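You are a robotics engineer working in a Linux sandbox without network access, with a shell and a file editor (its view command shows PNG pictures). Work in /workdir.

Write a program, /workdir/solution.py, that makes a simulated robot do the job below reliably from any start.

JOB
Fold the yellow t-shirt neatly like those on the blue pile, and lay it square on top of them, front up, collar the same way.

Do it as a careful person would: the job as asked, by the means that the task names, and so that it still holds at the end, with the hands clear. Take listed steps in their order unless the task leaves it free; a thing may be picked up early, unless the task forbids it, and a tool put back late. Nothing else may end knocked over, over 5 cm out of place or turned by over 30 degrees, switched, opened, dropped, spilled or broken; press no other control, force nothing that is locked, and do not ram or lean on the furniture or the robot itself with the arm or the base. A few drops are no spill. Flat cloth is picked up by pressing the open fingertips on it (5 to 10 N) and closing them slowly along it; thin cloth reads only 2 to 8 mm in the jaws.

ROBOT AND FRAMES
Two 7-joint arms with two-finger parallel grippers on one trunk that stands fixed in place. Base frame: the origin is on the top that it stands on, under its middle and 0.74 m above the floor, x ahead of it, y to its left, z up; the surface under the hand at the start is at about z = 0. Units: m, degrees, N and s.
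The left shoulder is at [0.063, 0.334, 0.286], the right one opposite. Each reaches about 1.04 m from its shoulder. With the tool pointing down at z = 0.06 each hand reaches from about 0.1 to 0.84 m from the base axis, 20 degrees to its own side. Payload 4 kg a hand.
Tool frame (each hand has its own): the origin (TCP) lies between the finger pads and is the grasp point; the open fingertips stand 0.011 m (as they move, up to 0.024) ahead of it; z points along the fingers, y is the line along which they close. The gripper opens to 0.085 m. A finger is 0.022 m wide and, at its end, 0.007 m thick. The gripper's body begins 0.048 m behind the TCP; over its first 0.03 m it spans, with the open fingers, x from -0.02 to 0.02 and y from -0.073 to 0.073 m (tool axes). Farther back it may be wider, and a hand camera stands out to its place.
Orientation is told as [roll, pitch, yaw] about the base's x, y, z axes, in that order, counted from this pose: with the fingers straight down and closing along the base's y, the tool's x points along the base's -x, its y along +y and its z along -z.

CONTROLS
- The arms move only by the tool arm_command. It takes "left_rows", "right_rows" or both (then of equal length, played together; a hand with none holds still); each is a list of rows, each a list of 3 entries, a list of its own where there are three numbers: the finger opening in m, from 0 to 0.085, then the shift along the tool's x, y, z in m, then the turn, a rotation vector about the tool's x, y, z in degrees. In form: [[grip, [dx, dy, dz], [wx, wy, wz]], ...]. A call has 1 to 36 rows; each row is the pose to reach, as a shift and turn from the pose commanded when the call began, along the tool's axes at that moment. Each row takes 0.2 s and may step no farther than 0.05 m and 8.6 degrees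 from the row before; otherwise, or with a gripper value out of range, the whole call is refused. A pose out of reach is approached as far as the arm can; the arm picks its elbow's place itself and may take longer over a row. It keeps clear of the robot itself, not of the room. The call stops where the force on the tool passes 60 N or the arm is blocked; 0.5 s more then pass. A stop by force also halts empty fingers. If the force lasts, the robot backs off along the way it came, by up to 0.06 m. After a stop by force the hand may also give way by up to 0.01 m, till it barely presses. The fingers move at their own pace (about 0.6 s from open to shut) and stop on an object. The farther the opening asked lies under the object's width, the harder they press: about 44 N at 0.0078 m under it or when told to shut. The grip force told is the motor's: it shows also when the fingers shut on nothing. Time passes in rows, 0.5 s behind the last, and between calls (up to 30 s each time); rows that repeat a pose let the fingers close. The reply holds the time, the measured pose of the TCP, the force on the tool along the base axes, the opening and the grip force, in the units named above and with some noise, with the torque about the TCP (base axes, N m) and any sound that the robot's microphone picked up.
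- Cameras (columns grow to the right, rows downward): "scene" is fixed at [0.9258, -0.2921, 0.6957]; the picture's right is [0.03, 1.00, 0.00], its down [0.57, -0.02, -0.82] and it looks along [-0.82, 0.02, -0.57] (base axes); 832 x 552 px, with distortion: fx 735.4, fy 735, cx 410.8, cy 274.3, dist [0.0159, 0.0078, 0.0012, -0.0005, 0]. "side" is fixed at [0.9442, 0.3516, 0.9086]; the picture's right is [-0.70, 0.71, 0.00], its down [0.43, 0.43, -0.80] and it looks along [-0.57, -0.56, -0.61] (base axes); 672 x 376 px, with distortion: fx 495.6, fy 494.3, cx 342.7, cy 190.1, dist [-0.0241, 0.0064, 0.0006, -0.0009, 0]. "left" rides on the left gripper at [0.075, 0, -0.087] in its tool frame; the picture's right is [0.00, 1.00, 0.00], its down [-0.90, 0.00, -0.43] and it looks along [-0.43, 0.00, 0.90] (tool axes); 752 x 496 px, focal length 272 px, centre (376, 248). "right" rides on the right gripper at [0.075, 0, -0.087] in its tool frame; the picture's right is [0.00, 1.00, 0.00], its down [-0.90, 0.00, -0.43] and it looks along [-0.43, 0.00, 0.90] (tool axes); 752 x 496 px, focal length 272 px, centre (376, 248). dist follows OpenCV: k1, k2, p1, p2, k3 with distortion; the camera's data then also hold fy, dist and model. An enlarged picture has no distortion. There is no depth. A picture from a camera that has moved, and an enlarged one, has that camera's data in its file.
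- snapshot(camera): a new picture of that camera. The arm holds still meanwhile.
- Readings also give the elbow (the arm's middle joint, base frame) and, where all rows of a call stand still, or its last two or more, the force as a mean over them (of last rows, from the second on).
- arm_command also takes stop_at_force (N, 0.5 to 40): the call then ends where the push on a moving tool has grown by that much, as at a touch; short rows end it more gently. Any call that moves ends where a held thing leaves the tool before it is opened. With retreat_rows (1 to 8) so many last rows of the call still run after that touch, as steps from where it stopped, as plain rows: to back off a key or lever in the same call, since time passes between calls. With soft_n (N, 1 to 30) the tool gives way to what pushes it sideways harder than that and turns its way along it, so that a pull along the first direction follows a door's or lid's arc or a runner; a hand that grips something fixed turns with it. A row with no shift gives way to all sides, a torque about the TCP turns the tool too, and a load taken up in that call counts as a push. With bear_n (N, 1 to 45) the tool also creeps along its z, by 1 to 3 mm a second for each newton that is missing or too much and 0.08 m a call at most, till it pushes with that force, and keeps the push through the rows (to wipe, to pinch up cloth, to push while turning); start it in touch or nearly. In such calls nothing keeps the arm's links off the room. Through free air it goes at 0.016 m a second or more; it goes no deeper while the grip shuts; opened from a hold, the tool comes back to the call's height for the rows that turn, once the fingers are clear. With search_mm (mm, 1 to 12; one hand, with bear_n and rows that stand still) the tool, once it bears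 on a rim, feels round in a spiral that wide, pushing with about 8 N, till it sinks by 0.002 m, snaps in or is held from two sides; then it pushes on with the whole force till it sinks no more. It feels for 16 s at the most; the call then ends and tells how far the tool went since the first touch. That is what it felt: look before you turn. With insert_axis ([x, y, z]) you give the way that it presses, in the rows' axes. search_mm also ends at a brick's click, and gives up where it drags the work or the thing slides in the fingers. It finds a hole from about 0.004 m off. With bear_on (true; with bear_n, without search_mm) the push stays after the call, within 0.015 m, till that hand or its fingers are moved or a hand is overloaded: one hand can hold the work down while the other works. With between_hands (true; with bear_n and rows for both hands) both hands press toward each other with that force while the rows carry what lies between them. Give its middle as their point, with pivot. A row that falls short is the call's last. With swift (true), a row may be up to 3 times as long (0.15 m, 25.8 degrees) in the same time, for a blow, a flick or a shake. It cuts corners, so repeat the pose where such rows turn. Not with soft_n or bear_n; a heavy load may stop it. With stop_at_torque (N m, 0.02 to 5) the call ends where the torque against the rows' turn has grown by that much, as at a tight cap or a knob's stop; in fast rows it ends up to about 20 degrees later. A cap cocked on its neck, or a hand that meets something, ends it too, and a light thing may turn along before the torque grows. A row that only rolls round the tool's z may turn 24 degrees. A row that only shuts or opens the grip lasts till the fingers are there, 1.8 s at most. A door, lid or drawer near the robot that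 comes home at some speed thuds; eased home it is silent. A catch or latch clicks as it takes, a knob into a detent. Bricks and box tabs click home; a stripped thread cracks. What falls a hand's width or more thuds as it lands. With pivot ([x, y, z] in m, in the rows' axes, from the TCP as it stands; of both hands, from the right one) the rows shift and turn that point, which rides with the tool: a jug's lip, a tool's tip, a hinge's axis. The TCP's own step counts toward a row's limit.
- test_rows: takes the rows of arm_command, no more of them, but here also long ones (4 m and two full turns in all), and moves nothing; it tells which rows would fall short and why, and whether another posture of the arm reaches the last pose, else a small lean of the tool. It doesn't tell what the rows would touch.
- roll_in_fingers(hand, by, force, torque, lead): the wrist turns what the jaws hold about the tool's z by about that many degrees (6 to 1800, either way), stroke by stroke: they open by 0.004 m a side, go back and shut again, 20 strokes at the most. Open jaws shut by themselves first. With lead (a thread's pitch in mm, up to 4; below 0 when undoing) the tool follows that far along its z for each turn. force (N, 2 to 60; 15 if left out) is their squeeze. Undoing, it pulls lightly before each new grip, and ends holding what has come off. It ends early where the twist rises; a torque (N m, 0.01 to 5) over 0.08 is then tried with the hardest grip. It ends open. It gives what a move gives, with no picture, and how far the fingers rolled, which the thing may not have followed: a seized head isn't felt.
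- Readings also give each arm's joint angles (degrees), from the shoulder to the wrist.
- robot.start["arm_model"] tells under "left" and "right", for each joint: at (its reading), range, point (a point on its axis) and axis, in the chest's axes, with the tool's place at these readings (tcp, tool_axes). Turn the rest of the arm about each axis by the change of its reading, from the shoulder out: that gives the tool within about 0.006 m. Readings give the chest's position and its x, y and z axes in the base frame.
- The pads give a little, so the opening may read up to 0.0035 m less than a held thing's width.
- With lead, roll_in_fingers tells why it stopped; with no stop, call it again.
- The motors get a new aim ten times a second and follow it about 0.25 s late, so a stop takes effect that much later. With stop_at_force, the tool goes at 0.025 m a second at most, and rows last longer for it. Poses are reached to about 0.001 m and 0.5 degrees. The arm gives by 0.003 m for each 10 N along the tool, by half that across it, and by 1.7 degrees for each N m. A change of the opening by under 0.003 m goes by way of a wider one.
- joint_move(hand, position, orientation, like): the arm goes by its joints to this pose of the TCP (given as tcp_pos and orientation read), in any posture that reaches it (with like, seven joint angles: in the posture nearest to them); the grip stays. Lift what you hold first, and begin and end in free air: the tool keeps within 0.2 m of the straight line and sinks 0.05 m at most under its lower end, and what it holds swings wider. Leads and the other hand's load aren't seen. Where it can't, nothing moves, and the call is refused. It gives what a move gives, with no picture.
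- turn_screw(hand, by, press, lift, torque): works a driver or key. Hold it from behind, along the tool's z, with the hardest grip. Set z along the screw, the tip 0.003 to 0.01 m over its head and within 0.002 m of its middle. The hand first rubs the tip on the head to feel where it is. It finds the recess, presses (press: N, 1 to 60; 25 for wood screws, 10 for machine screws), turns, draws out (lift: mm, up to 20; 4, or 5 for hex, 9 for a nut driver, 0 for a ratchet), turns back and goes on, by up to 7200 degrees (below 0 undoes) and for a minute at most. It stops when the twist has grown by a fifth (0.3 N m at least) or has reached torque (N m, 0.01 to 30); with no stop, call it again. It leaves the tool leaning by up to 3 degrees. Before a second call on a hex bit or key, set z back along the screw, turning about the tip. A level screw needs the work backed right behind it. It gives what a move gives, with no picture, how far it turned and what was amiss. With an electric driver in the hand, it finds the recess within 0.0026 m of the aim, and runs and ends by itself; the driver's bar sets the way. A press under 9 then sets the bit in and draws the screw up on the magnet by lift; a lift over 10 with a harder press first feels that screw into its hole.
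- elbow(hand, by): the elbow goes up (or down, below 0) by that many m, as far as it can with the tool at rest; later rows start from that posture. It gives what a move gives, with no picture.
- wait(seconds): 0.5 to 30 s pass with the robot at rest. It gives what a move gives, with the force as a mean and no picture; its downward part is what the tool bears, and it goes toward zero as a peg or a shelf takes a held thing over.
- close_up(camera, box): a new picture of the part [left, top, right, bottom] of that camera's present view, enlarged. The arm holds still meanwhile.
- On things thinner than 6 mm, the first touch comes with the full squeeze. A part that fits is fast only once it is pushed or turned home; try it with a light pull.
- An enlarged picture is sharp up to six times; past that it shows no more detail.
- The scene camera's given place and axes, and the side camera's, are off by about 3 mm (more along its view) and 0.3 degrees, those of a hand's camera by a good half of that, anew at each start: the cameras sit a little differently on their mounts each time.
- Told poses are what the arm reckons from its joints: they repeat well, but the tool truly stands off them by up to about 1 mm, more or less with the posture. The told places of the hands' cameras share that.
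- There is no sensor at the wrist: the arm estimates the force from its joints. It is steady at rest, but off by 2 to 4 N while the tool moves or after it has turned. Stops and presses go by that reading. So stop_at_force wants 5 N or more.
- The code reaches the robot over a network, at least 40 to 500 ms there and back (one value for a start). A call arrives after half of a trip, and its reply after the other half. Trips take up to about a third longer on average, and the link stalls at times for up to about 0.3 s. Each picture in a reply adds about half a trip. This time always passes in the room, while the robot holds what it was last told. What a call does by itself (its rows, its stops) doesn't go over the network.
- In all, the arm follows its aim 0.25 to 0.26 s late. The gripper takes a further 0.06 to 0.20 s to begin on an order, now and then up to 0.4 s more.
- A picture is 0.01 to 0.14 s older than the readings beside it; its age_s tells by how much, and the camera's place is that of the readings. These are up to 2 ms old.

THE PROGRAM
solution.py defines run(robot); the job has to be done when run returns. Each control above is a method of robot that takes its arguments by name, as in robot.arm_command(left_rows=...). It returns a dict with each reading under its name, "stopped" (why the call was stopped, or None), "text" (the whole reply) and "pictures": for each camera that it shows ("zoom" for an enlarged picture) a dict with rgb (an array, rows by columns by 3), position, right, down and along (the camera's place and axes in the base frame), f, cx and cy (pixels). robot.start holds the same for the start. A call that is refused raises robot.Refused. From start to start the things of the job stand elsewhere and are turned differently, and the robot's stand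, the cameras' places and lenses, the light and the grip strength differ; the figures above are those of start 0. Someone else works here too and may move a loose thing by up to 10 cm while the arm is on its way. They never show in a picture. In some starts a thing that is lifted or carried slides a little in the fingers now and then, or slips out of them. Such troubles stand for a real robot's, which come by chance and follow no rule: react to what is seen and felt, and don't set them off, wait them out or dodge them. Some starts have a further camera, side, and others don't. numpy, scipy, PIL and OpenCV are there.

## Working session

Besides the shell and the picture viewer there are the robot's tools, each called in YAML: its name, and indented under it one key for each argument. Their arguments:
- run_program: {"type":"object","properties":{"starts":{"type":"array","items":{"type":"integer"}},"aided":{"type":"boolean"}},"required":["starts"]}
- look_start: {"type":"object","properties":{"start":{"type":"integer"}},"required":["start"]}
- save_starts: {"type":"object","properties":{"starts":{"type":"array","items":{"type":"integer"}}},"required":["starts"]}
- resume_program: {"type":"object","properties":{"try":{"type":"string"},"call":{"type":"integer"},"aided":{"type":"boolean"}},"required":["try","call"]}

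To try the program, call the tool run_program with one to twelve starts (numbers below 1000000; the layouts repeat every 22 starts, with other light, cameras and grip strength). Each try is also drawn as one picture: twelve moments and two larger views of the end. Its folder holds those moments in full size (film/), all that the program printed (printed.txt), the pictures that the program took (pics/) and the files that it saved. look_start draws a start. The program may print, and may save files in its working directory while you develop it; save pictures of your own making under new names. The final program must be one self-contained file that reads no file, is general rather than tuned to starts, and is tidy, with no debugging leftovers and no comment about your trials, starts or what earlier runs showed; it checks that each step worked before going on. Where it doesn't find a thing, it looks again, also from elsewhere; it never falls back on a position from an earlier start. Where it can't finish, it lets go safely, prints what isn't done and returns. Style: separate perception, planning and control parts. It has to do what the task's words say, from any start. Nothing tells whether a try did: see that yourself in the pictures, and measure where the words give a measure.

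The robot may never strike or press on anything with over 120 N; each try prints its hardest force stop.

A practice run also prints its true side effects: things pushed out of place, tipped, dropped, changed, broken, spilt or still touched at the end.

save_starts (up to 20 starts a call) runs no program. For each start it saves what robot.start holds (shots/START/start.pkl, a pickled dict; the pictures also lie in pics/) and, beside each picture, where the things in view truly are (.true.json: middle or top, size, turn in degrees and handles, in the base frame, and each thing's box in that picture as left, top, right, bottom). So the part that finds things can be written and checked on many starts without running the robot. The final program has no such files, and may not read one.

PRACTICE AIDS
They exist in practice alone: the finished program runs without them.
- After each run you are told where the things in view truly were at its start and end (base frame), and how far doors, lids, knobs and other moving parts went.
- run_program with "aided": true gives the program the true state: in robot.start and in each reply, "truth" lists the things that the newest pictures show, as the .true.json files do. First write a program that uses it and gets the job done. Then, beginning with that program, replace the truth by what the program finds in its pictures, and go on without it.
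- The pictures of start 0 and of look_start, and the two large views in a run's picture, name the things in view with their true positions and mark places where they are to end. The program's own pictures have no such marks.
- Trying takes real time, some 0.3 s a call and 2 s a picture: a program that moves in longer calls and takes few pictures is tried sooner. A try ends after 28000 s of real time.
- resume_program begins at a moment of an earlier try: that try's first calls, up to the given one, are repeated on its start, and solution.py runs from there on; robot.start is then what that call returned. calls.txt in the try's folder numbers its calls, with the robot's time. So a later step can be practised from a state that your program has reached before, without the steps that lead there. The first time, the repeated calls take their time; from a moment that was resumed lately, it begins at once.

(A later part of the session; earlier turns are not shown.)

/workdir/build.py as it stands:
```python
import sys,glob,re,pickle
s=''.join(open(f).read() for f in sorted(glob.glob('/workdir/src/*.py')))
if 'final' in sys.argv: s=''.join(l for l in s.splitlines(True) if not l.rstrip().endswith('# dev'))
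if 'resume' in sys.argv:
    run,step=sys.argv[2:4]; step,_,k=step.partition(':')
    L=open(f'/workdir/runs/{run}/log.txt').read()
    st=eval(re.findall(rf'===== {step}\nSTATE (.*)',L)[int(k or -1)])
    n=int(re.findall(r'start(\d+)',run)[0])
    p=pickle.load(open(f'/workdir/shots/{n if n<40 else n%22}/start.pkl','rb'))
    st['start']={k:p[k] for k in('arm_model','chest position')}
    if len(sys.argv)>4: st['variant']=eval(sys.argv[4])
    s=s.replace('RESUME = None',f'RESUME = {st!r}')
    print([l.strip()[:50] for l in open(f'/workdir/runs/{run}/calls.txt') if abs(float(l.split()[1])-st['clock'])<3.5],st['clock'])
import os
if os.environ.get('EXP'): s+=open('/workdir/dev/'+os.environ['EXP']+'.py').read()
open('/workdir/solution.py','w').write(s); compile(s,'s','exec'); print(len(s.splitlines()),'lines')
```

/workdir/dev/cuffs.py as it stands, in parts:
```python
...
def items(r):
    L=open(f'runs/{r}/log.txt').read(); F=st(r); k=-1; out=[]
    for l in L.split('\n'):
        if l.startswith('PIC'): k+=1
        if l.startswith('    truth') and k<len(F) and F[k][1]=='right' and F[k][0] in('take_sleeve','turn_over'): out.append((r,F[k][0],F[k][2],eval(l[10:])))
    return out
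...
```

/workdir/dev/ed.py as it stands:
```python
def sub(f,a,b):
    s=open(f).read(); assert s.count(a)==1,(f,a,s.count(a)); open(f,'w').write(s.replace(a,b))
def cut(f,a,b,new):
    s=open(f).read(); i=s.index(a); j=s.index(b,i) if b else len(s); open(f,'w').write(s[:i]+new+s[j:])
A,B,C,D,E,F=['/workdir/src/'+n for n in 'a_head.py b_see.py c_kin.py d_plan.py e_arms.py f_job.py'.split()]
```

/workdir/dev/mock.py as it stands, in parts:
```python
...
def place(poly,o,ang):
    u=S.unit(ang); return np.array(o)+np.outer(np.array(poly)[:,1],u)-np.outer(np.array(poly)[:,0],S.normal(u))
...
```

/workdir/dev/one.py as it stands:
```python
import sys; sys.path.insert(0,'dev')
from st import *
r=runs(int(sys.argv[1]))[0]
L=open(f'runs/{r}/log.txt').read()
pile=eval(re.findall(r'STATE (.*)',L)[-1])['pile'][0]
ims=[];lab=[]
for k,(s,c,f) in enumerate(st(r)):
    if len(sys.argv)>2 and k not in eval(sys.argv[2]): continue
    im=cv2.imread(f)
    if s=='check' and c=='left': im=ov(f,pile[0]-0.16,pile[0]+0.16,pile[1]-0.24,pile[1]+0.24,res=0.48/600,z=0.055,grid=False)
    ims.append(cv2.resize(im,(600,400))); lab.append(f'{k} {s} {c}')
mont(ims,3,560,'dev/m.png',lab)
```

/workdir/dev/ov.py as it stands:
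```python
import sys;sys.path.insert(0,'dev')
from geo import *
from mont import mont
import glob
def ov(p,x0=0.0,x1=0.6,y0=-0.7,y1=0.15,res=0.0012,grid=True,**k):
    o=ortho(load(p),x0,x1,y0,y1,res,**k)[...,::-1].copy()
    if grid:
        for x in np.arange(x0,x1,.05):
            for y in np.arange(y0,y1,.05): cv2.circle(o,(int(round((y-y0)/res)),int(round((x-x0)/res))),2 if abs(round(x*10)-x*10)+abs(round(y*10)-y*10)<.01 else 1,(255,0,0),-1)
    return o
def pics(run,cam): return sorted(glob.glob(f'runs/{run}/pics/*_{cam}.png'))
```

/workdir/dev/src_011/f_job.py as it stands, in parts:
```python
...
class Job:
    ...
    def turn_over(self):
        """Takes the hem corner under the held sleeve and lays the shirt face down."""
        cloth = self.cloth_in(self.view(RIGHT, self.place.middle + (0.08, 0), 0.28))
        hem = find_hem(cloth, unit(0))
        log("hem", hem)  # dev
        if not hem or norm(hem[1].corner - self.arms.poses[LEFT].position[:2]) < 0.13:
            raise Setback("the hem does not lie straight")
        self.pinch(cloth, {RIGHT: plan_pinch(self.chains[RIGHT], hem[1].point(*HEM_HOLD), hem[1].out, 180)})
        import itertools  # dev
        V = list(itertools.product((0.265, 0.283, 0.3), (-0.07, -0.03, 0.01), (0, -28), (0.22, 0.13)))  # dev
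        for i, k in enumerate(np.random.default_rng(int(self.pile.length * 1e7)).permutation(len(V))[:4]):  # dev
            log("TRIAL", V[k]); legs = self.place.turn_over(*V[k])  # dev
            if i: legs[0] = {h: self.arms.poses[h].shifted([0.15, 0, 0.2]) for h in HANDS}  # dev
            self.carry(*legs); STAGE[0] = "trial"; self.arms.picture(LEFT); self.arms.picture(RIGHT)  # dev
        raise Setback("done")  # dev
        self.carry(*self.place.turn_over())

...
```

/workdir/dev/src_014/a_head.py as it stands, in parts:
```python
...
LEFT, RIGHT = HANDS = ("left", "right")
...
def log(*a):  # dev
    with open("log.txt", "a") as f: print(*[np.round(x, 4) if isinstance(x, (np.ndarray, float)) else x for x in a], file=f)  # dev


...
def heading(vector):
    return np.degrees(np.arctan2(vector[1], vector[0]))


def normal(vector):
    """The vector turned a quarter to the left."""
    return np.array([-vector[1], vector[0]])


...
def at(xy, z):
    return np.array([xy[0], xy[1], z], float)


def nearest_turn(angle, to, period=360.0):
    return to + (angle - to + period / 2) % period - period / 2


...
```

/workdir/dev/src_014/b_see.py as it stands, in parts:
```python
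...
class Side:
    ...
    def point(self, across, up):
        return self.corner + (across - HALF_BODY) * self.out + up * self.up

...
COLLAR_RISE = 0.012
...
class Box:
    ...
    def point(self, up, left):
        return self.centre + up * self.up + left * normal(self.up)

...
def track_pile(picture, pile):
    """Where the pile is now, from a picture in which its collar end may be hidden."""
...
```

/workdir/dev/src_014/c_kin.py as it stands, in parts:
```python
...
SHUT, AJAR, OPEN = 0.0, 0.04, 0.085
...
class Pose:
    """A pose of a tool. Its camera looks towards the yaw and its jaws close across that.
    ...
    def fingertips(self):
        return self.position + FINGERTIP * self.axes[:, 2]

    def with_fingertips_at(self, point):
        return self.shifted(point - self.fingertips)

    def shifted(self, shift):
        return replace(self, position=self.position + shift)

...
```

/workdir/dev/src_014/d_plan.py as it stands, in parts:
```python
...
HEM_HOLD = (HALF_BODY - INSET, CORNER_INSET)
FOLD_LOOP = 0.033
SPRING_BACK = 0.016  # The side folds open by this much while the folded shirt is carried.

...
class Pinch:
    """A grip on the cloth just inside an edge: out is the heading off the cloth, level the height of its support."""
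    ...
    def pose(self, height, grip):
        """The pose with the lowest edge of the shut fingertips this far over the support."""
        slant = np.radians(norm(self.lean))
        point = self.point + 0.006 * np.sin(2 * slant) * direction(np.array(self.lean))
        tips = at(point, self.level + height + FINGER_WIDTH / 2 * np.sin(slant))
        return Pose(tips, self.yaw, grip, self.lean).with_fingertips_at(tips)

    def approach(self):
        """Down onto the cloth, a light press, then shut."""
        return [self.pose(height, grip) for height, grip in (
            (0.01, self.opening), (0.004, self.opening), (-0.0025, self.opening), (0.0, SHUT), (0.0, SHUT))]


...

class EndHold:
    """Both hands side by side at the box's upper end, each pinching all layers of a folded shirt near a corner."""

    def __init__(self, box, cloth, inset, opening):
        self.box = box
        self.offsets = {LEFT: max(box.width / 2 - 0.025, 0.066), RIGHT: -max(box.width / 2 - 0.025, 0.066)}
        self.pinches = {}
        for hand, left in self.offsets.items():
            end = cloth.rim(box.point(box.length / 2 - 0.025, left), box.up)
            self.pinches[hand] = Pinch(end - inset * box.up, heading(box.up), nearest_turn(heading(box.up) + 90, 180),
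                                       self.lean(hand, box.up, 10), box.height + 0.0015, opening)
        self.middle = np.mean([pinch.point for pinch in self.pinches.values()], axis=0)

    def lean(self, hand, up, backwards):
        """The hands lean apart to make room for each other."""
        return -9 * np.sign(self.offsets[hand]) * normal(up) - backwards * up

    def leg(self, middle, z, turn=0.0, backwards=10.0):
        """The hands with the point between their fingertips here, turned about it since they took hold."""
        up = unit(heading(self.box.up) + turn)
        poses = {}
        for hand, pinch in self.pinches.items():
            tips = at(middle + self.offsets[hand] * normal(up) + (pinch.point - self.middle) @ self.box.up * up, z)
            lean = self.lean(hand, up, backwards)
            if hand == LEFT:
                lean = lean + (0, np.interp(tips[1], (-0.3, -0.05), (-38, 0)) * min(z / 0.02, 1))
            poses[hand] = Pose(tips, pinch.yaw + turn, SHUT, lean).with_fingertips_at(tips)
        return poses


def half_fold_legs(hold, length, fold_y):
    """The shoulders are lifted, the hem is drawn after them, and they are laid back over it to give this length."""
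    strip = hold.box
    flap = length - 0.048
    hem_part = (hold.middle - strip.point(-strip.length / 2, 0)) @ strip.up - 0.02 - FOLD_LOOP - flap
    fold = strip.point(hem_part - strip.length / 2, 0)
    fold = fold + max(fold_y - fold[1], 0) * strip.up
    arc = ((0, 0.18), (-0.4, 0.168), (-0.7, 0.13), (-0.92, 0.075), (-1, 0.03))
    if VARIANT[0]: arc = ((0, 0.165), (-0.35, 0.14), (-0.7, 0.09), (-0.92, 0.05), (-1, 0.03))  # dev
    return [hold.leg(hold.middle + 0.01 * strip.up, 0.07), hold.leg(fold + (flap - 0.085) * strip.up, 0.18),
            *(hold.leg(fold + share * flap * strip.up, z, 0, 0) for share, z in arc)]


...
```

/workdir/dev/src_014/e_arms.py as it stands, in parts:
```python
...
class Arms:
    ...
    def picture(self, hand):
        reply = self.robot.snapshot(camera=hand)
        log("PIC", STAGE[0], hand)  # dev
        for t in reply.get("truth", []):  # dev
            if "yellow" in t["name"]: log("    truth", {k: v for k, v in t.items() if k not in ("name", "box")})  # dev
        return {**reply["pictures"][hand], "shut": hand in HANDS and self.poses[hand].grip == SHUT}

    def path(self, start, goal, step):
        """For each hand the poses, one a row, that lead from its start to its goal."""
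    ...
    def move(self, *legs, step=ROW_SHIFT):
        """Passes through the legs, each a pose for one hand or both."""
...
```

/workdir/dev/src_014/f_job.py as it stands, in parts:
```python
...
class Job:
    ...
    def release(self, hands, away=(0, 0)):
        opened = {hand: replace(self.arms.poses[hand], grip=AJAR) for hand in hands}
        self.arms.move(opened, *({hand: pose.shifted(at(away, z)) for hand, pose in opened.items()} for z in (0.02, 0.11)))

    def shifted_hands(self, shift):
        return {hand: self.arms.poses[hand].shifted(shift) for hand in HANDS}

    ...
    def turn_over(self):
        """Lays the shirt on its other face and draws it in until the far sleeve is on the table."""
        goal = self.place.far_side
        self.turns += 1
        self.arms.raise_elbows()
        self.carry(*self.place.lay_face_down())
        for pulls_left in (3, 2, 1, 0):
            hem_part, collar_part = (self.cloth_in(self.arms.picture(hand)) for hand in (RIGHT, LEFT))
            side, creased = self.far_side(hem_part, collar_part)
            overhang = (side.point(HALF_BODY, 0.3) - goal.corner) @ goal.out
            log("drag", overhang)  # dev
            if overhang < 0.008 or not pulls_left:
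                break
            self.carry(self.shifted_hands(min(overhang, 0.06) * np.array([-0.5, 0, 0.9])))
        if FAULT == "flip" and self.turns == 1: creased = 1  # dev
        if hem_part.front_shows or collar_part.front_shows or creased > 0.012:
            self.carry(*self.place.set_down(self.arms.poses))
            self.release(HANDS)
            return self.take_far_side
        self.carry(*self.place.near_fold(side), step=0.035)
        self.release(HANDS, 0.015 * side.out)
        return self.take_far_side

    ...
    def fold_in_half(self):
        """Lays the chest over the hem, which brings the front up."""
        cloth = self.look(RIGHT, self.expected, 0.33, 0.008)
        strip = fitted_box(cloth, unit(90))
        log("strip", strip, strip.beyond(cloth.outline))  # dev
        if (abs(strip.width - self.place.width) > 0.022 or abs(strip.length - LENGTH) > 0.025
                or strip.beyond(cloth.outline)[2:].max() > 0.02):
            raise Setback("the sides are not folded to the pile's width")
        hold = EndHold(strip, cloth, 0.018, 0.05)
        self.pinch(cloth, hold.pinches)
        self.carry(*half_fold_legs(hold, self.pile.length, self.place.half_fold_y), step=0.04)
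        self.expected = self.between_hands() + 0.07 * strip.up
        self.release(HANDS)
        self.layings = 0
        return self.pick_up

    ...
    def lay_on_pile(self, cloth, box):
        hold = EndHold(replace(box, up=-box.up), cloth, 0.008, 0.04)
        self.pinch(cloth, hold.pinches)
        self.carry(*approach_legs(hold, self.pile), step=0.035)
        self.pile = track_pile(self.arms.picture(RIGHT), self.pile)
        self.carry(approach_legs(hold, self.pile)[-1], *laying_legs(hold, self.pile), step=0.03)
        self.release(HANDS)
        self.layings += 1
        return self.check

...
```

View /workdir/dev/m.png

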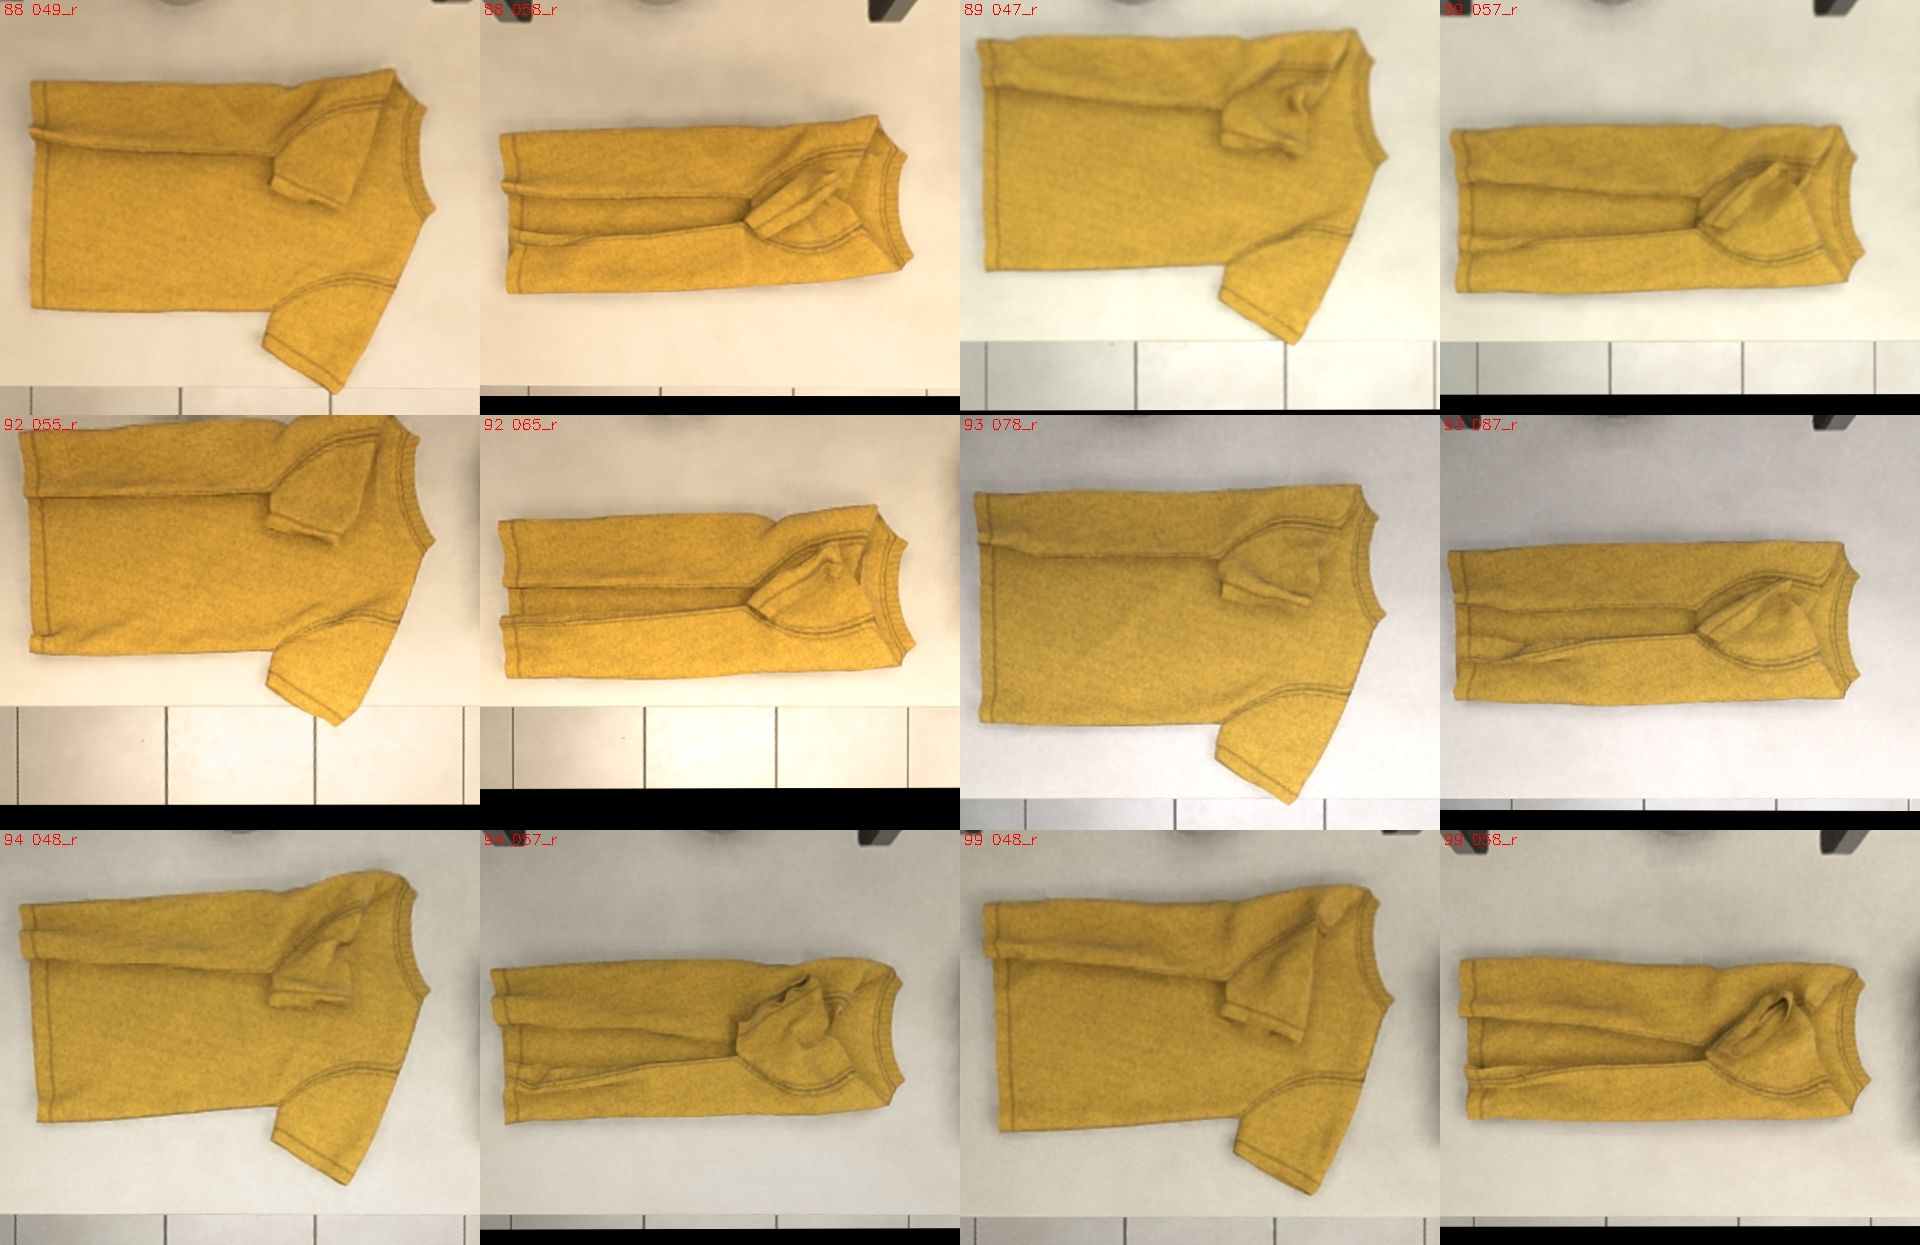

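```bash
cd /workdir; cat > dev/pinch.py <<'E'
import re,glob,sys,collections,numpy as np
D=collections.defaultdict(list)
for n in sys.argv[1:]:
  for f in sorted(glob.glob(f'runs/{int(n):03d}_*/log.txt')):
    B=re.findall(r'\[([^\]]*)\] t=.*\n    l (.*)\n    r (.*)\n',open(f).read())
    P=lambda s:(eval(re.search(r'F (\[.*?\])',s)[1]),*map(float,re.search(r'gap (\S+) (\S+)',s).groups()))
    for a,b in zip(B,B[1:]):
        if 'pinch rows' in a[0] and 'pinch rows' in b[0]:
            for h in (1,2):
                p,q=P(a[h]),P(b[h])
                if p[1]>0.02 and q[1]<0.02: D[b[0].replace('work/','').split('/')[0],'lr'[h-1]].append((round(q[0][2]-p[0][2]),round(q[1]*1000,1),round(q[2])))
for k,v in D.items(): print(k,' '.join('%d/%g/%d'%x for x in v))
E
python3 dev/pinch.py 12 14; cat dev/mock.py
```

```text
('take_sleeve', 'r') 6/4.1/29 5/4.3/10 9/4/31 10/4.4/22 11/3.6/26 7/4.4/16 9/3.4/38 8/4/24 10/4.5/12 8/4.3/9 6/4.4/10 8/3.9/20 5/3.9/39 9/4.1/13 8/4.4/11 10/4.1/23 5/2.4/42 8/3.6/26 9/4.8/9 6/6.1/7 8/4.4/7 6/4.3/8 6/4.1/15 7/3.5/34 8/4.4/8
('spread', 'l') 5/4.4/10 6/2.5/36 2/3.2/31 7/3.6/32 4/4.3/7 6/3.5/17 2/3.4/13 5/4/24 8/3.1/35 4/3.5/33 6/3.2/32 4/3.6/19 5/4.4/11 7/3.5/43 4/3.6/42 4/2.8/42 5/3.6/42 2/4.3/8 5/3.2/28 5/3.6/20 4/3.1/28 3/3.5/19 6/3.1/43 5/4/11 6/3.1/27
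('turn_over', 'r') 7/5.6/14 4/3.1/38 7/3.6/11 6/3.1/32 5/3.6/26 6/4/10 8/3.4/38 8/3.3/24 5/3.1/35 7/4.3/10 3/3.6/31 7/3.1/20
('fold_far_side', 'l') 6/3.6/29 4/4/13 5/4/31 4/4.1/8 7/3.3/45 4/3/38 5/4.3/7 5/3.6/35 5/3.5/32 6/3.6/32 4/3.6/20
('fold_far_side', 'r') 8/3.2/29 7/3.1/37 9/3.2/31 5/3.2/26 6/2.9/45 8/2.7/38 6/3.3/24 4/2.5/34 5/3.2/32 3/2.8/32 4/3.1/19
('fold_in_half', 'l') 3/6/10 2/3.6/30 2/4.3/6 3/2.9/45 2/3/38 2/4/6 3/2.8/35 3/2.7/32 -1/6.4/0 2/5.2/11 2/5.6/18 4/3.2/17 2/6.5/11 4/2.4/28 3/4.7/6 3/5.1/12 3/5.9/18 3/10.8/2 2/4.5/12 3/5.1/14
('fold_in_half', 'r') 2/5.3/8 6/5.6/6 5/4.1/26 3/5.9/8 4/6.1/20 8/6.3/16 2/9.5/2 2/4.1/33 -1/9.6/3 3/4.4/5 6/4.4/16 1/1.5/0 1/1.9/26 3/4.8/7 2/8.7/4 5/4.4/13 4/3.9/7 7/4.1/25 3/4.7/26 4/4.4/28
('lay_on_pile', 'l') 9/7.7/29 8/6.5/30 6/6/26 7/5.5/45 5/6.1/38 4/6.9/24 8/5.9/35 7/8.1/33 9/6.4/32 9/7.3/20
('lay_on_pile', 'r') 9/6.5/28 9/7.2/30 8/6.9/26 9/6.4/45 9/7.6/38 7/6.3/24 8/6.4/35 9/6.7/33 6/6.8/32 10/8.3/20
('take_hem', 'r') 5/3.2/39 6/2.7/42 4/2.8/42 8/4/10 4/4.4/11 7/2.9/21 6/6.1/6 5/4.3/9 3/3.6/43 4/3.2/34 8/4.4/8
('take_far_side', 'l') 3/3.2/39 4/3.2/38 4/3.2/39 2/3.2/38 4/4.1/42 6/3.6/42 4/3.6/42 3/3.6/42 5/3.2/27 5/3.2/28 4/3.6/21 4/4.4/9 2/4.1/28 2/4.1/11 3/3.5/35 4/3.6/43 5/3.5/34 6/3.5/33 3/3.2/33 5/3.1/28
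('take_far_side', 'r') 4/3.2/39 8/2.8/39 5/2.8/39 9/3.7/18 7/2.7/42 6/3.6/42 8/3.2/42 8/2.8/42 6/3.2/27 9/2.8/28 8/3.2/21 6/3.1/28 6/3.7/27 7/3.1/28 10/2.7/34 4/2.9/43 8/3.2/34 7/3.2/34 7/3.2/34 7/2.7/28
('pick_up', 'l') 6/6/41 9/6.7/27 8/7.6/28 7/7.6/21 6/6.8/28 5/7/35 9/6/42 7/6.5/34 6/7.1/28
('pick_up', 'r') 13/6.8/42 8/7.2/26 7/7.2/28 9/8.7/21 10/7.5/28 10/8.2/34 9/6/43 8/7.3/34 8/7.1/28
('check', 'l') 13/4.1/42 10/5.3/42 3/7.2/28 12/7.2/21 10/7.1/28
('check', 'r') 15/6/42 12/6/42 6/6/28 15/6.5/21 8/6.8/28
"""Kinematic stand-in for the robot with scripted cloth pictures, to catch coding errors offline."""
import pickle, json, sys, traceback, os, cv2
import numpy as np
from scipy.spatial.transform import Rotation
sys.path.insert(0,'/workdir'); sys.path.insert(0,'/workdir/dev')
import solution as S
from ov import pics, load
DOWN=np.diag([-1.,1,-1])
class Refused(Exception): pass
HALF=[(.16,0),(.16,.27),(.197,.252),(.245,.335),(.15,.39),(.055,.425),(.03,.412)]
SHIRT=np.array(HALF+[(-a,b) for a,b in HALF[::-1]])
LAY={0:(.52,.125),1:(.47,.125),3:(.47,.275),4:(.42,.075),6:(.52,.025),7:(.52,.325),9:(.47,.275),16:(.42,.125),17:(.42,.175),18:(.47,.275),20:(.47,.025),21:(.47,.225)}
def place(poly,o,ang):
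    u=S.unit(ang); return np.array(o)+np.outer(np.array(poly)[:,1],u)-np.outer(np.array(poly)[:,0],S.normal(u))
def rect(w,a,b): return [(-w,a),(w,a),(w,b-.012),(.055,b),(.03,b-.012),(-.03,b-.012),(-.055,b),(-w,b-.012)]
class Mock:
    Refused=Refused
    def __init__(s,n):
        s.n=n; s.E,s.Yp=LAY[n]; s.start=pickle.load(open(f'shots/{n}/start.pkl','rb'))
        s.real={h:[load(p) for p in pics(f'006_start{n}',h)] for h in S.HANDS}
        s.st=dict(s.start); s.t=0; s.count={}; s.worst={}
        s.p={h:np.array(s.start[h+'_tcp_pos']) for h in S.HANDS}
        s.R={h:Rotation.from_euler('xyz',s.start[h+'_orientation'],degrees=True).as_matrix()@DOWN for h in S.HANDS}
        s.g={h:.085 for h in S.HANDS}
        s.C={h:S.Chain(s.start['arm_model'][h],np.array(s.start['chest position'])) for h in S.HANDS}
        s.q={h:s.ik(h)[0] for h in S.HANDS}
    def reply(s,note=''):
        r=dict(s.st); r['clock']=s.t; r['text']=note
        for h in s.p:
            r[h+'_tcp_pos']=s.p[h].tolist(); r[h+'_orientation']=Rotation.from_matrix(s.R[h]@DOWN).as_euler('xyz',degrees=True).tolist(); r[h+'_finger_gap']=max(s.g[h],.008)
            r[h+'_joint angles']=s.q[h].tolist()
        return r
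    def ik(s,h):
        class P: position=s.p[h]; axes=s.R[h]
        return s.C[h].posture(P), s.C[h].residual
    def spheres(s,h):
        p,R,pts,_=s.C[h].forward(s.q[h]); sh=s.C[h].shoulder
        seg=[(sh*[1,1,0],sh,.046),(sh,pts[3],.045),(pts[3],pts[5],.042),(pts[5],p-.1*R[:,2],.042),(p-.07*R[:,2]+.045*R[:,1],p-.07*R[:,2]-.045*R[:,1],.022),(p+R@[.075,-.012,-.095],p+R@[.075,.012,-.095],.02),(p+R@[.055,-.025,-.2],p+R@[.055,.025,-.2],.022)]
        return np.array([[*(a+t*(b-a)),r] for a,b,r in seg for t in np.linspace(0,1,12)])
    def stage(s):
        f=sys._getframe(); out=None
        while f:
            if f.f_code.co_name in STAGES: out=f.f_code.co_name; s.job=f.f_locals['self']
            f=f.f_back
        return out
    def note(s,k,v):
        k=(s.stage(),k); s.worst[k]=min(s.worst.get(k,9),v)
    def arm_command(s,left_rows=None,right_rows=None,swift=False,**k):
        note=''; rows={h:r for h,r in (('left',left_rows),('right',right_rows)) if r}
        p0,R0=dict(s.p),dict(s.R); n=len(left_rows or right_rows); assert n<=36 and all(len(r)==n for r in rows.values())
        for i in range(n):
            for h in rows:
                g,d,w=rows[h][i]; assert 0<=g<=.085
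                p=p0[h]+R0[h]@d; R=R0[h]@Rotation.from_rotvec(w,degrees=True).as_matrix()
                m=3 if swift else 1
                if np.linalg.norm(p-s.p[h])>.05*m or S.angle_between(R,s.R[h])>8.6*m: raise Refused(f'{h} row {i} {np.linalg.norm(p-s.p[h])} {S.angle_between(R,s.R[h])}')
                s.p[h],s.R[h],s.g[h]=p,R,g
                q,e=s.ik(h)
                if e>.002 or abs(q[6]-s.q[h][6])>90: print(f'  {s.n} {s.stage()} IK {h} row {i} {np.round(p,2)} {np.round(q)} {e:.3f}')
                s.q[h]=q
            A,B=s.spheres('left'),s.spheres('right'); AB=np.r_[A[12:],B[12:]]
            s.note('arms',(np.linalg.norm(A[:,None,:3]-B[None,:,:3],axis=2)-A[:,None,3]-B[None,:,3]).min())
            s.note('pole',(np.linalg.norm(AB[:,:2],axis=1)-AB[:,3]).min()-.015)
            s.note('bracket',(np.linalg.norm(AB[:,:3]-np.clip(AB[:,:3],[-.05,-.03,0],[.075,.03,.09]),axis=1)-AB[:,3]).min())
            s.note('table',(AB[:,2]-AB[:,3]).min())
        s.t+=.2*n+.7
        return s.reply(note)
    def joint_move(s,hand,position,orientation,like=None):
        s.p[hand]=np.array(position); s.R[hand]=Rotation.from_euler('xyz',orientation,degrees=True).as_matrix()@DOWN; s.t+=8; s.q[hand]=s.ik(hand)[0]
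        return s.reply()
    def elbow(s,hand,by): return s.reply()
    def snapshot(s,camera):
        s.t+=.3; r={'pictures':{camera:{}}}; st=s.stage()
        if camera not in S.HANDS: return r
        s.count[st]=c=s.count.get(st,0)+1
        if st=='take_sleeve' and camera=='right': r['pictures']={camera:s.real['right'][-1]}; return r
        p,R=s.p[camera],s.R[camera]
        pic=dict(position=p+R@[.075,0,-.087],right=R@[0,1,0],down=R@[-.902,0,-.431],along=R@[-.431,0,.902],f=272,cx=376,cy=248)
        im=np.full((496,752,3),150,np.uint8)
        v,u=np.indices((496,752)); g=S.unproject(pic,np.c_[u.ravel(),v.ravel()],0).reshape(496,752,2); im[g[...,0]<s.E]=205
        def draw(P,z,col):
            P=np.concatenate([np.linspace(a,b,8) for a,b in zip(P,np.roll(P,-1,0))])
            cv2.fillPoly(im,[np.int32(np.clip(S.project(pic,np.c_[P,np.full(len(P),z)]),-2e4,2e4)*16)],col,shift=4)
        draw(place(rect(.0925,-.1145,.1145),(s.E-.18,s.Yp),181),.032,(55,70,120))
        Y=(205,160,55); w=s.job.place; kite=[(0,.22),(.03,.29),(0,.32),(-.03,.29)]
        if st=='spread' and c<3 or st=='take_sleeve': P=SHIRT.copy(); P[:,1]=np.clip(P[:,1],.17,.37); o=(w.middle[0]+.28,w.end-.31); draw(place(P,o,180),.004,Y); draw(place(kite,o,180),.004,(200,60,50))
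        elif st in('spread','take_hem'): o=(s.E-.05,w.middle[1]); draw(place(SHIRT,o,175),.004,Y); draw(place(kite,o,175),.004,(200,60,50))
        elif st in('turn_over','take_far_side'):
            P=SHIRT.copy(); P[:,0]=np.maximum(P[:,0],-.09)
            draw(place(P,w.far_side.point(.03 if (c,st)==(1,'turn_over') else 0,0),S.heading(w.far_side.up)),.004,Y)
        elif st=='fold_in_half':
            if c==1: s.o=s.job.expected-(0,.205)
            draw(place(rect(.087,0,.422),s.o,90),.008,Y)
        elif st=='pick_up':
            if c==1: s.o=s.job.expected+(0,.305)
            draw(place(rect(.095,.195,.422),s.o,-90),.012,Y); draw(place(kite,s.o,-90),.012,(200,60,50))
        elif st=='check': o=(s.E-.18+.308,s.Yp); draw(place(rect(.095,.195,.422),o,180),.052,Y); draw(place(kite,o,180),.052,(200,60,50))
        pic['rgb']=im; r['pictures']={camera:pic}
        if s.save: cv2.imwrite(f'/tmp/mk/{s.t:06.1f}_{st}.png',im[...,::-1])
        return r
S.surface_level=lambda *a:0.035
S.stitch_contrast=lambda *a:0.08
STAGES='survey take_sleeve spread take_hem turn_over take_far_side fold_in_half pick_up check let_go'.split()
if __name__=='__main__':
    os.system('rm -rf /tmp/mk log.txt; mkdir -p /tmp/mk')
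    for n in [int(a) for a in sys.argv[1:]] or LAY:
        m=Mock(n); m.save=len(sys.argv)==2; S.run(m)
        print(n,'t=%.0f'%m.t,{k:round(v,3) for k,v in m.worst.items() if v<.03})
```

```bash
cd /workdir; cat > /tmp/e.py <<'E'
import sys; sys.path.insert(0,'/workdir/dev')
from ed import *
cut(D,'class EndHold:',None,'''class Hold:
    """Both hands side by side on a box, each pinching all its layers."""

    def __init__(self, box, pinches):
        self.box, self.pinches = box, pinches
        self.middle = np.mean([pinch.point for pinch in pinches.values()], axis=0)
        self.length = (self.middle - box.centre) @ box.up + box.length / 2

    def leg(self, middle, z, turn=0.0, flip=0.0):
        """The hands with the point between them here, the cloth turned about the vertical and flipped end over end."""
        spin = Rotation.from_euler("z", turn, degrees=True)
        roll = Rotation.from_rotvec(-flip * at(normal(self.box.up), 0), degrees=True)
        poses = {}
        for hand, pinch in self.pinches.items():
            tips = at(middle, z) + (spin * roll).apply(at(pinch.point - self.middle, 0))
            poses[hand] = Pose(tips, pinch.yaw + turn, SHUT, spin.apply(at(pinch.lean, 0))[:2]).with_fingertips_at(tips)
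        return poses


def shoulder_hold(strip, cloth):
    """A hold over the upper end of the strip. The hands lean apart to make room for each other."""
    pinches = {}
    for hand, outwards in ((LEFT, normal(strip.up)), (RIGHT, -normal(strip.up))):
        end = cloth.rim(strip.point(strip.length / 2 - 0.04, 0) + max(strip.width / 2 - 0.025, 0.066) * outwards, strip.up)
        pinches[hand] = Pinch(end - 0.018 * strip.up, heading(strip.up), nearest_turn(heading(strip.up) + 90, 180),
                              -9 * outwards - 10 * strip.up, 0.0, 0.05)
    return Hold(strip, pinches)


def half_fold_legs(hold, fold_y):
    """The shoulders are lifted, the hem is drawn after them, and they are laid back onto it."""
    strip = hold.box
    hem_part = (hold.length - FOLD_LOOP + 0.018) / 2
    flap = hold.length - FOLD_LOOP - hem_part
    fold = strip.point(hem_part - strip.length / 2, 0)
    fold = fold + max(fold_y - fold[1], 0.02) * strip.up
    legs = [hold.leg(hold.middle + 0.01 * strip.up, 0.07, flip=30), hold.leg(fold + (flap - 0.085) * strip.up, 0.18, flip=60)]
    for share, z, flip in ((0, 0.165, 90), (-0.35, 0.14, 115), (-0.7, 0.09, 145), (-0.92, 0.05, 170), (-1, 0.03, 180)):
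        legs.append(hold.leg(fold + share * flap * strip.up, z, flip=flip))
    for leg in legs[2:]:
        # The hands straighten up, but the left one keeps its wrist out from under the right arm.
        for hand, lean in ((LEFT, np.interp(leg[LEFT].fingertips[1], (-0.33, -0.12), (-30, 0))), (RIGHT, 0)):
            leg[hand] = replace(leg[hand], lean=(leg[hand].lean[0], lean)).with_fingertips_at(leg[hand].fingertips)
    return legs


def flank_hold(box, cloth):
    """A hold over both sides of a folded shirt, near its collar, so that no fold can open while it is carried."""
    pinches = {}
    for hand, outwards, forwards in ((LEFT, -normal(box.up), 22), (RIGHT, normal(box.up), -5)):
        rim = cloth.rim(box.point(box.length / 2 - VARIANT[0], 0), outwards)
        pinches[hand] = Pinch(rim - VARIANT[1] * outwards, heading(outwards), nearest_turn(heading(box.up), 240),
                              forwards * box.up - VARIANT[2] * outwards, box.height + 0.0015)
    return Hold(box, pinches)


def approach_legs(hold, pile):
    """The folded shirt is lifted and turned, to hang beyond the pile's lower end."""
    turn = nearest_turn(heading(pile.up) - heading(hold.box.up), 0)
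    start, end = hold.middle - 0.06 * hold.box.up, pile.point(0.01 - pile.length / 2, 0)
    return [hold.leg(hold.middle - 0.02 * hold.box.up, hold.box.height + 0.08), hold.leg(start, hold.box.height + 0.16),
            *(hold.leg(start + share * (end - start), pile.height + hold.length + 0.015, spin * turn)
              for share, spin in ((0.1, 0.2), (0.5, 0.7), (1, 1)))]


def laying_legs(hold, pile):
    """From there it is drawn onto the pile, its fold to the folds of the others."""
    turn = nearest_turn(heading(pile.up) - heading(hold.box.up), 0)
    fold = -(pile.length + hold.box.length + COLLAR_RISE) / 4
    return [hold.leg(pile.point(fold + share * hold.length, 0), pile.height + rise, turn)
            for share, rise in ((0.15, 0.7 * hold.length), (0.7, 0.35 * hold.length), (1, 0.012))]
''')
sub(C,"FOLD_LOOP = 0.033\nSPRING_BACK = 0.016  # The side folds open by this much while the folded shirt is carried.",
"FOLD_LOOP = 0.033\nSPRING_BACK = 0.008  # The side folds flatten out by this much when the shirt is folded in half.")
sub(C,"(0.01, self.opening), (0.004, self.opening), (-0.0025, self.opening), (0.0, SHUT), (0.0, SHUT))]","(0.01, self.opening), (0.004, self.opening), (-0.0025, self.opening), *[(0.0, SHUT)] * 5)]")
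sub(F,"hold = EndHold(strip, cloth, 0.018, 0.05)","hold = shoulder_hold(strip, cloth)")
sub(F,"half_fold_legs(hold, self.pile.length, self.place.half_fold_y)","half_fold_legs(hold, self.place.half_fold_y)")
sub(F,"""        self.release(HANDS)
        self.layings = 0""","""        self.smooth_out(dict.fromkeys(HANDS, -strip.up))
        self.layings = 0""")
sub(F,"hold = EndHold(replace(box, up=-box.up), cloth, 0.008, 0.04)","hold = flank_hold(box, cloth)")
sub(F,"""        self.pile = track_pile(self.arms.picture(RIGHT), self.pile)
""","""        self.arms.picture(RIGHT)  # dev
""")
sub(F,"""        self.release(HANDS)
        self.layings += 1""","""        self.arms.picture(RIGHT)  # dev
        self.smooth_out({LEFT: -normal(self.pile.up), RIGHT: normal(self.pile.up)})
        self.layings += 1""")
sub(F,"""    def shifted_hands(""",'''    def smooth_out(self, outwards):
        """Lets go of an edge and brushes the ridge that the pinch has raised flat, outwards."""
        opened = {hand: replace(self.arms.poses[hand], grip=0.02) for hand in outwards}
        self.arms.move(opened, *({hand: pose.shifted(at(reach * outwards[hand], z)) for hand, pose in opened.items()}
                                 for reach, z in ((0.015, 0.002), (0.03, 0.006), (0.035, 0.11))))

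    def shifted_hands(''')
E
python3 /tmp/e.py; python3 build.py resume 014_start95 fold_in_half "(0.045,0.008,6)"
```

```text
['50 92.6 s arm_command', '51 94.5 s arm_command', '52 97.5 s arm_command', '53 97.5 s snapshot'] 94.5
1318 lines
Traceback (most recent call last):
  File "/tmp/e.py", line 75, in <module>
    sub(C,"FOLD_LOOP = 0.033\nSPRING_BACK = 0.016  # The side folds open by this much while the folded shirt is carried.",
    ~~~^^^^^^^^^^^^^^^^^^^^^^^^^^^^^^^^^^^^^^^^^^^^^^^^^^^^^^^^^^^^^^^^^^^^^^^^^^^^^^^^^^^^^^^^^^^^^^^^^^^^^^^^^^^^^^^^^^^
    "FOLD_LOOP = 0.033\nSPRING_BACK = 0.008  # The side folds flatten out by this much when the shirt is folded in half.")
    ^^^^^^^^^^^^^^^^^^^^^^^^^^^^^^^^^^^^^^^^^^^^^^^^^^^^^^^^^^^^^^^^^^^^^^^^^^^^^^^^^^^^^^^^^^^^^^^^^^^^^^^^^^^^^^^^^^^^^^
  File "/workdir/dev/ed.py", line 2, in sub
    s=open(f).read(); assert s.count(a)==1,(f,a,s.count(a)); open(f,'w').write(s.replace(a,b))
                             ^^^^^^^^^^^^^
AssertionError: ('/workdir/src/c_kin.py', 'FOLD_LOOP = 0.033\nSPRING_BACK = 0.016  # The side folds open by this much while the folded shirt is carried.', 0)
```

resume_program:
  try: "014_start95"
  call: 51
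  aided: true

```text
start 95: the program ran to its end; ended at 97 s after 2 calls; force stops 0; side effects: none; picture: runs/016_start95/film.png
truly, at the start (base frame, m): yellow t-shirt middle [0.324, -0.065, 0.035], its own corners (two of the hem, then the upper outer ends) [[0.368, -0.052, 0.003], [0.327, -0.052, 0.001], [0.267, 0.0, 0.001], [0.358, -0.163, 0.001]], the middle of its top edge [0.273, -0.087, 0.007], 21% lying open; folded blue t-shirt middle [0.339, 0.325, 0.031], turned 91.0 degrees; folded blue t-shirt middle [0.34, 0.334, 0.01], turned 89.0 degrees
truly, at the end (base frame, m): yellow t-shirt middle [0.332, -0.282, 0.009], its own corners (two of the hem, then the upper outer ends) [[0.354, -0.5, 0.019], [0.307, -0.504, 0.008], [0.378, -0.175, 0.016], [0.291, -0.156, 0.025]], the middle of its top edge [0.331, -0.083, 0.002], 49% lying open; folded blue t-shirt middle [0.339, 0.325, 0.031], turned 91.0 degrees; folded blue t-shirt middle [0.34, 0.334, 0.01], turned 89.0 degrees
CRASH
```

```bash
cd /workdir; cat > dev/brief.sh <<'E'
f=$(ls -d runs/$1_*)/log.txt
grep -B1 -E "^(bundle|result)" $f | cut -c1-350; grep -E "Setback|Error|NOTE" $f | cut -c1-250
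sed -n '/^bundle/,$p' $f | grep -E "^\[|^    [lr] |clear" | cut -c1-140 | sed -n "${2:-5,16}p"
E
bash dev/brief.sh 016; python3 dev/one.py 16 "(3,4,5,6,7,8)"
```

```text
NameError: name 'EndHold' is not definedTraceback (most recent call last):
  File "/workdir/dev/one.py", line 12, in <module>
    mont(ims,3,560,'dev/m.png',lab)
    ~~~~^^^^^^^^^^^^^^^^^^^^^^^^^^^
  File "/workdir/dev/mont.py", line 10, in mont
    h=max(i.shape[0] for i in ims)
ValueError: max() iterable argument is empty
```

View /workdir/dev/m.png

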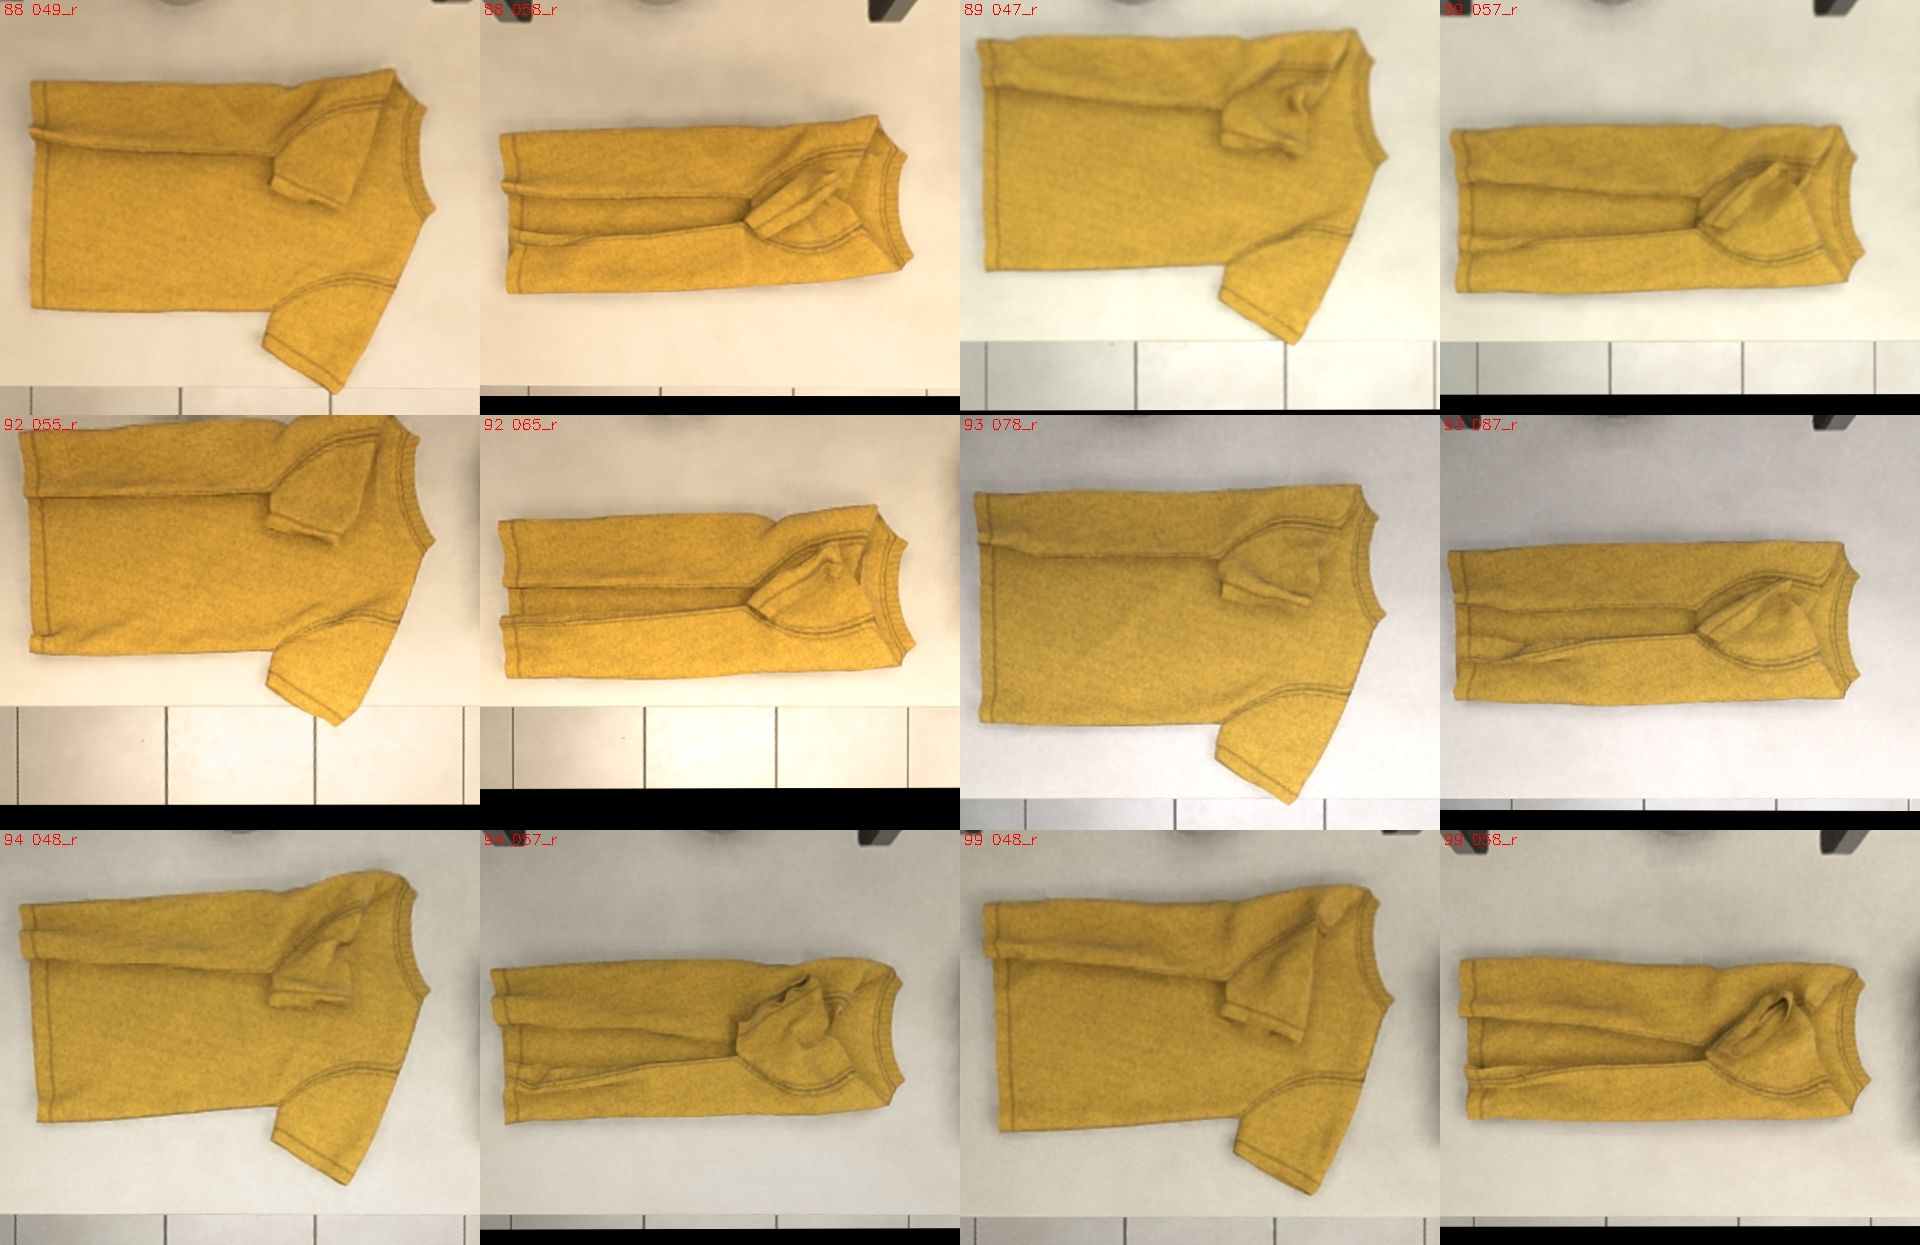

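```bash
cd /workdir; cp dev/src_014/* src/; python3 - <<'E'
s=open('/tmp/e.py').read()
s=s.replace('sub(C,','sub(D,').replace('def half_fold_legs(hold, fold_y)','def half_fold_legs(hold, length, fold_y)').replace('''    hem_part = (hold.length - FOLD_LOOP + 0.018) / 2
    flap = hold.length - FOLD_LOOP - hem_part
    fold = strip.point(hem_part - strip.length / 2, 0)
    fold = fold + max(fold_y - fold[1], 0.02) * strip.up
''','''    flap = length - 0.048
    fold = hold.middle - (flap + FOLD_LOOP) * strip.up
    fold = fold + max(fold_y - fold[1], 0) * strip.up
''').replace('laid back onto it.','laid back over it to give this length.')
s=s.replace('''sub(F,"half_fold_legs(hold, self.pile.length, self.place.half_fold_y)","half_fold_legs(hold, self.place.half_fold_y)")\n''','')
open('/tmp/e.py','w').write(s)
E
python3 /tmp/e.py && sed -i 's/^    VARIANT = (k % 2.*/    VARIANT = (0.045, 0.008, 6)  # dev/; s/^    FAULT = \[None.*/    FAULT = None  # dev/' src/f_job.py && python3 build.py && python3 dev/mock.py 3 4 6 7 17 20 && python3 build.py resume 014_start95 fold_in_half "(0.045,0.008,6)"
```

```text
1324 lines
Done: the shirt lies folded on the pile.
3 t=128 {}
Done: the shirt lies folded on the pile.
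4 t=127 {}
Done: the shirt lies folded on the pile.
6 t=126 {}
Done: the shirt lies folded on the pile.
7 t=129 {}
Done: the shirt lies folded on the pile.
17 t=127 {}
Done: the shirt lies folded on the pile.
20 t=126 {('turn_over', 'arms'): 0.019}
['50 92.6 s arm_command', '51 94.5 s arm_command', '52 97.5 s arm_command', '53 97.5 s snapshot'] 94.5
1324 lines
```

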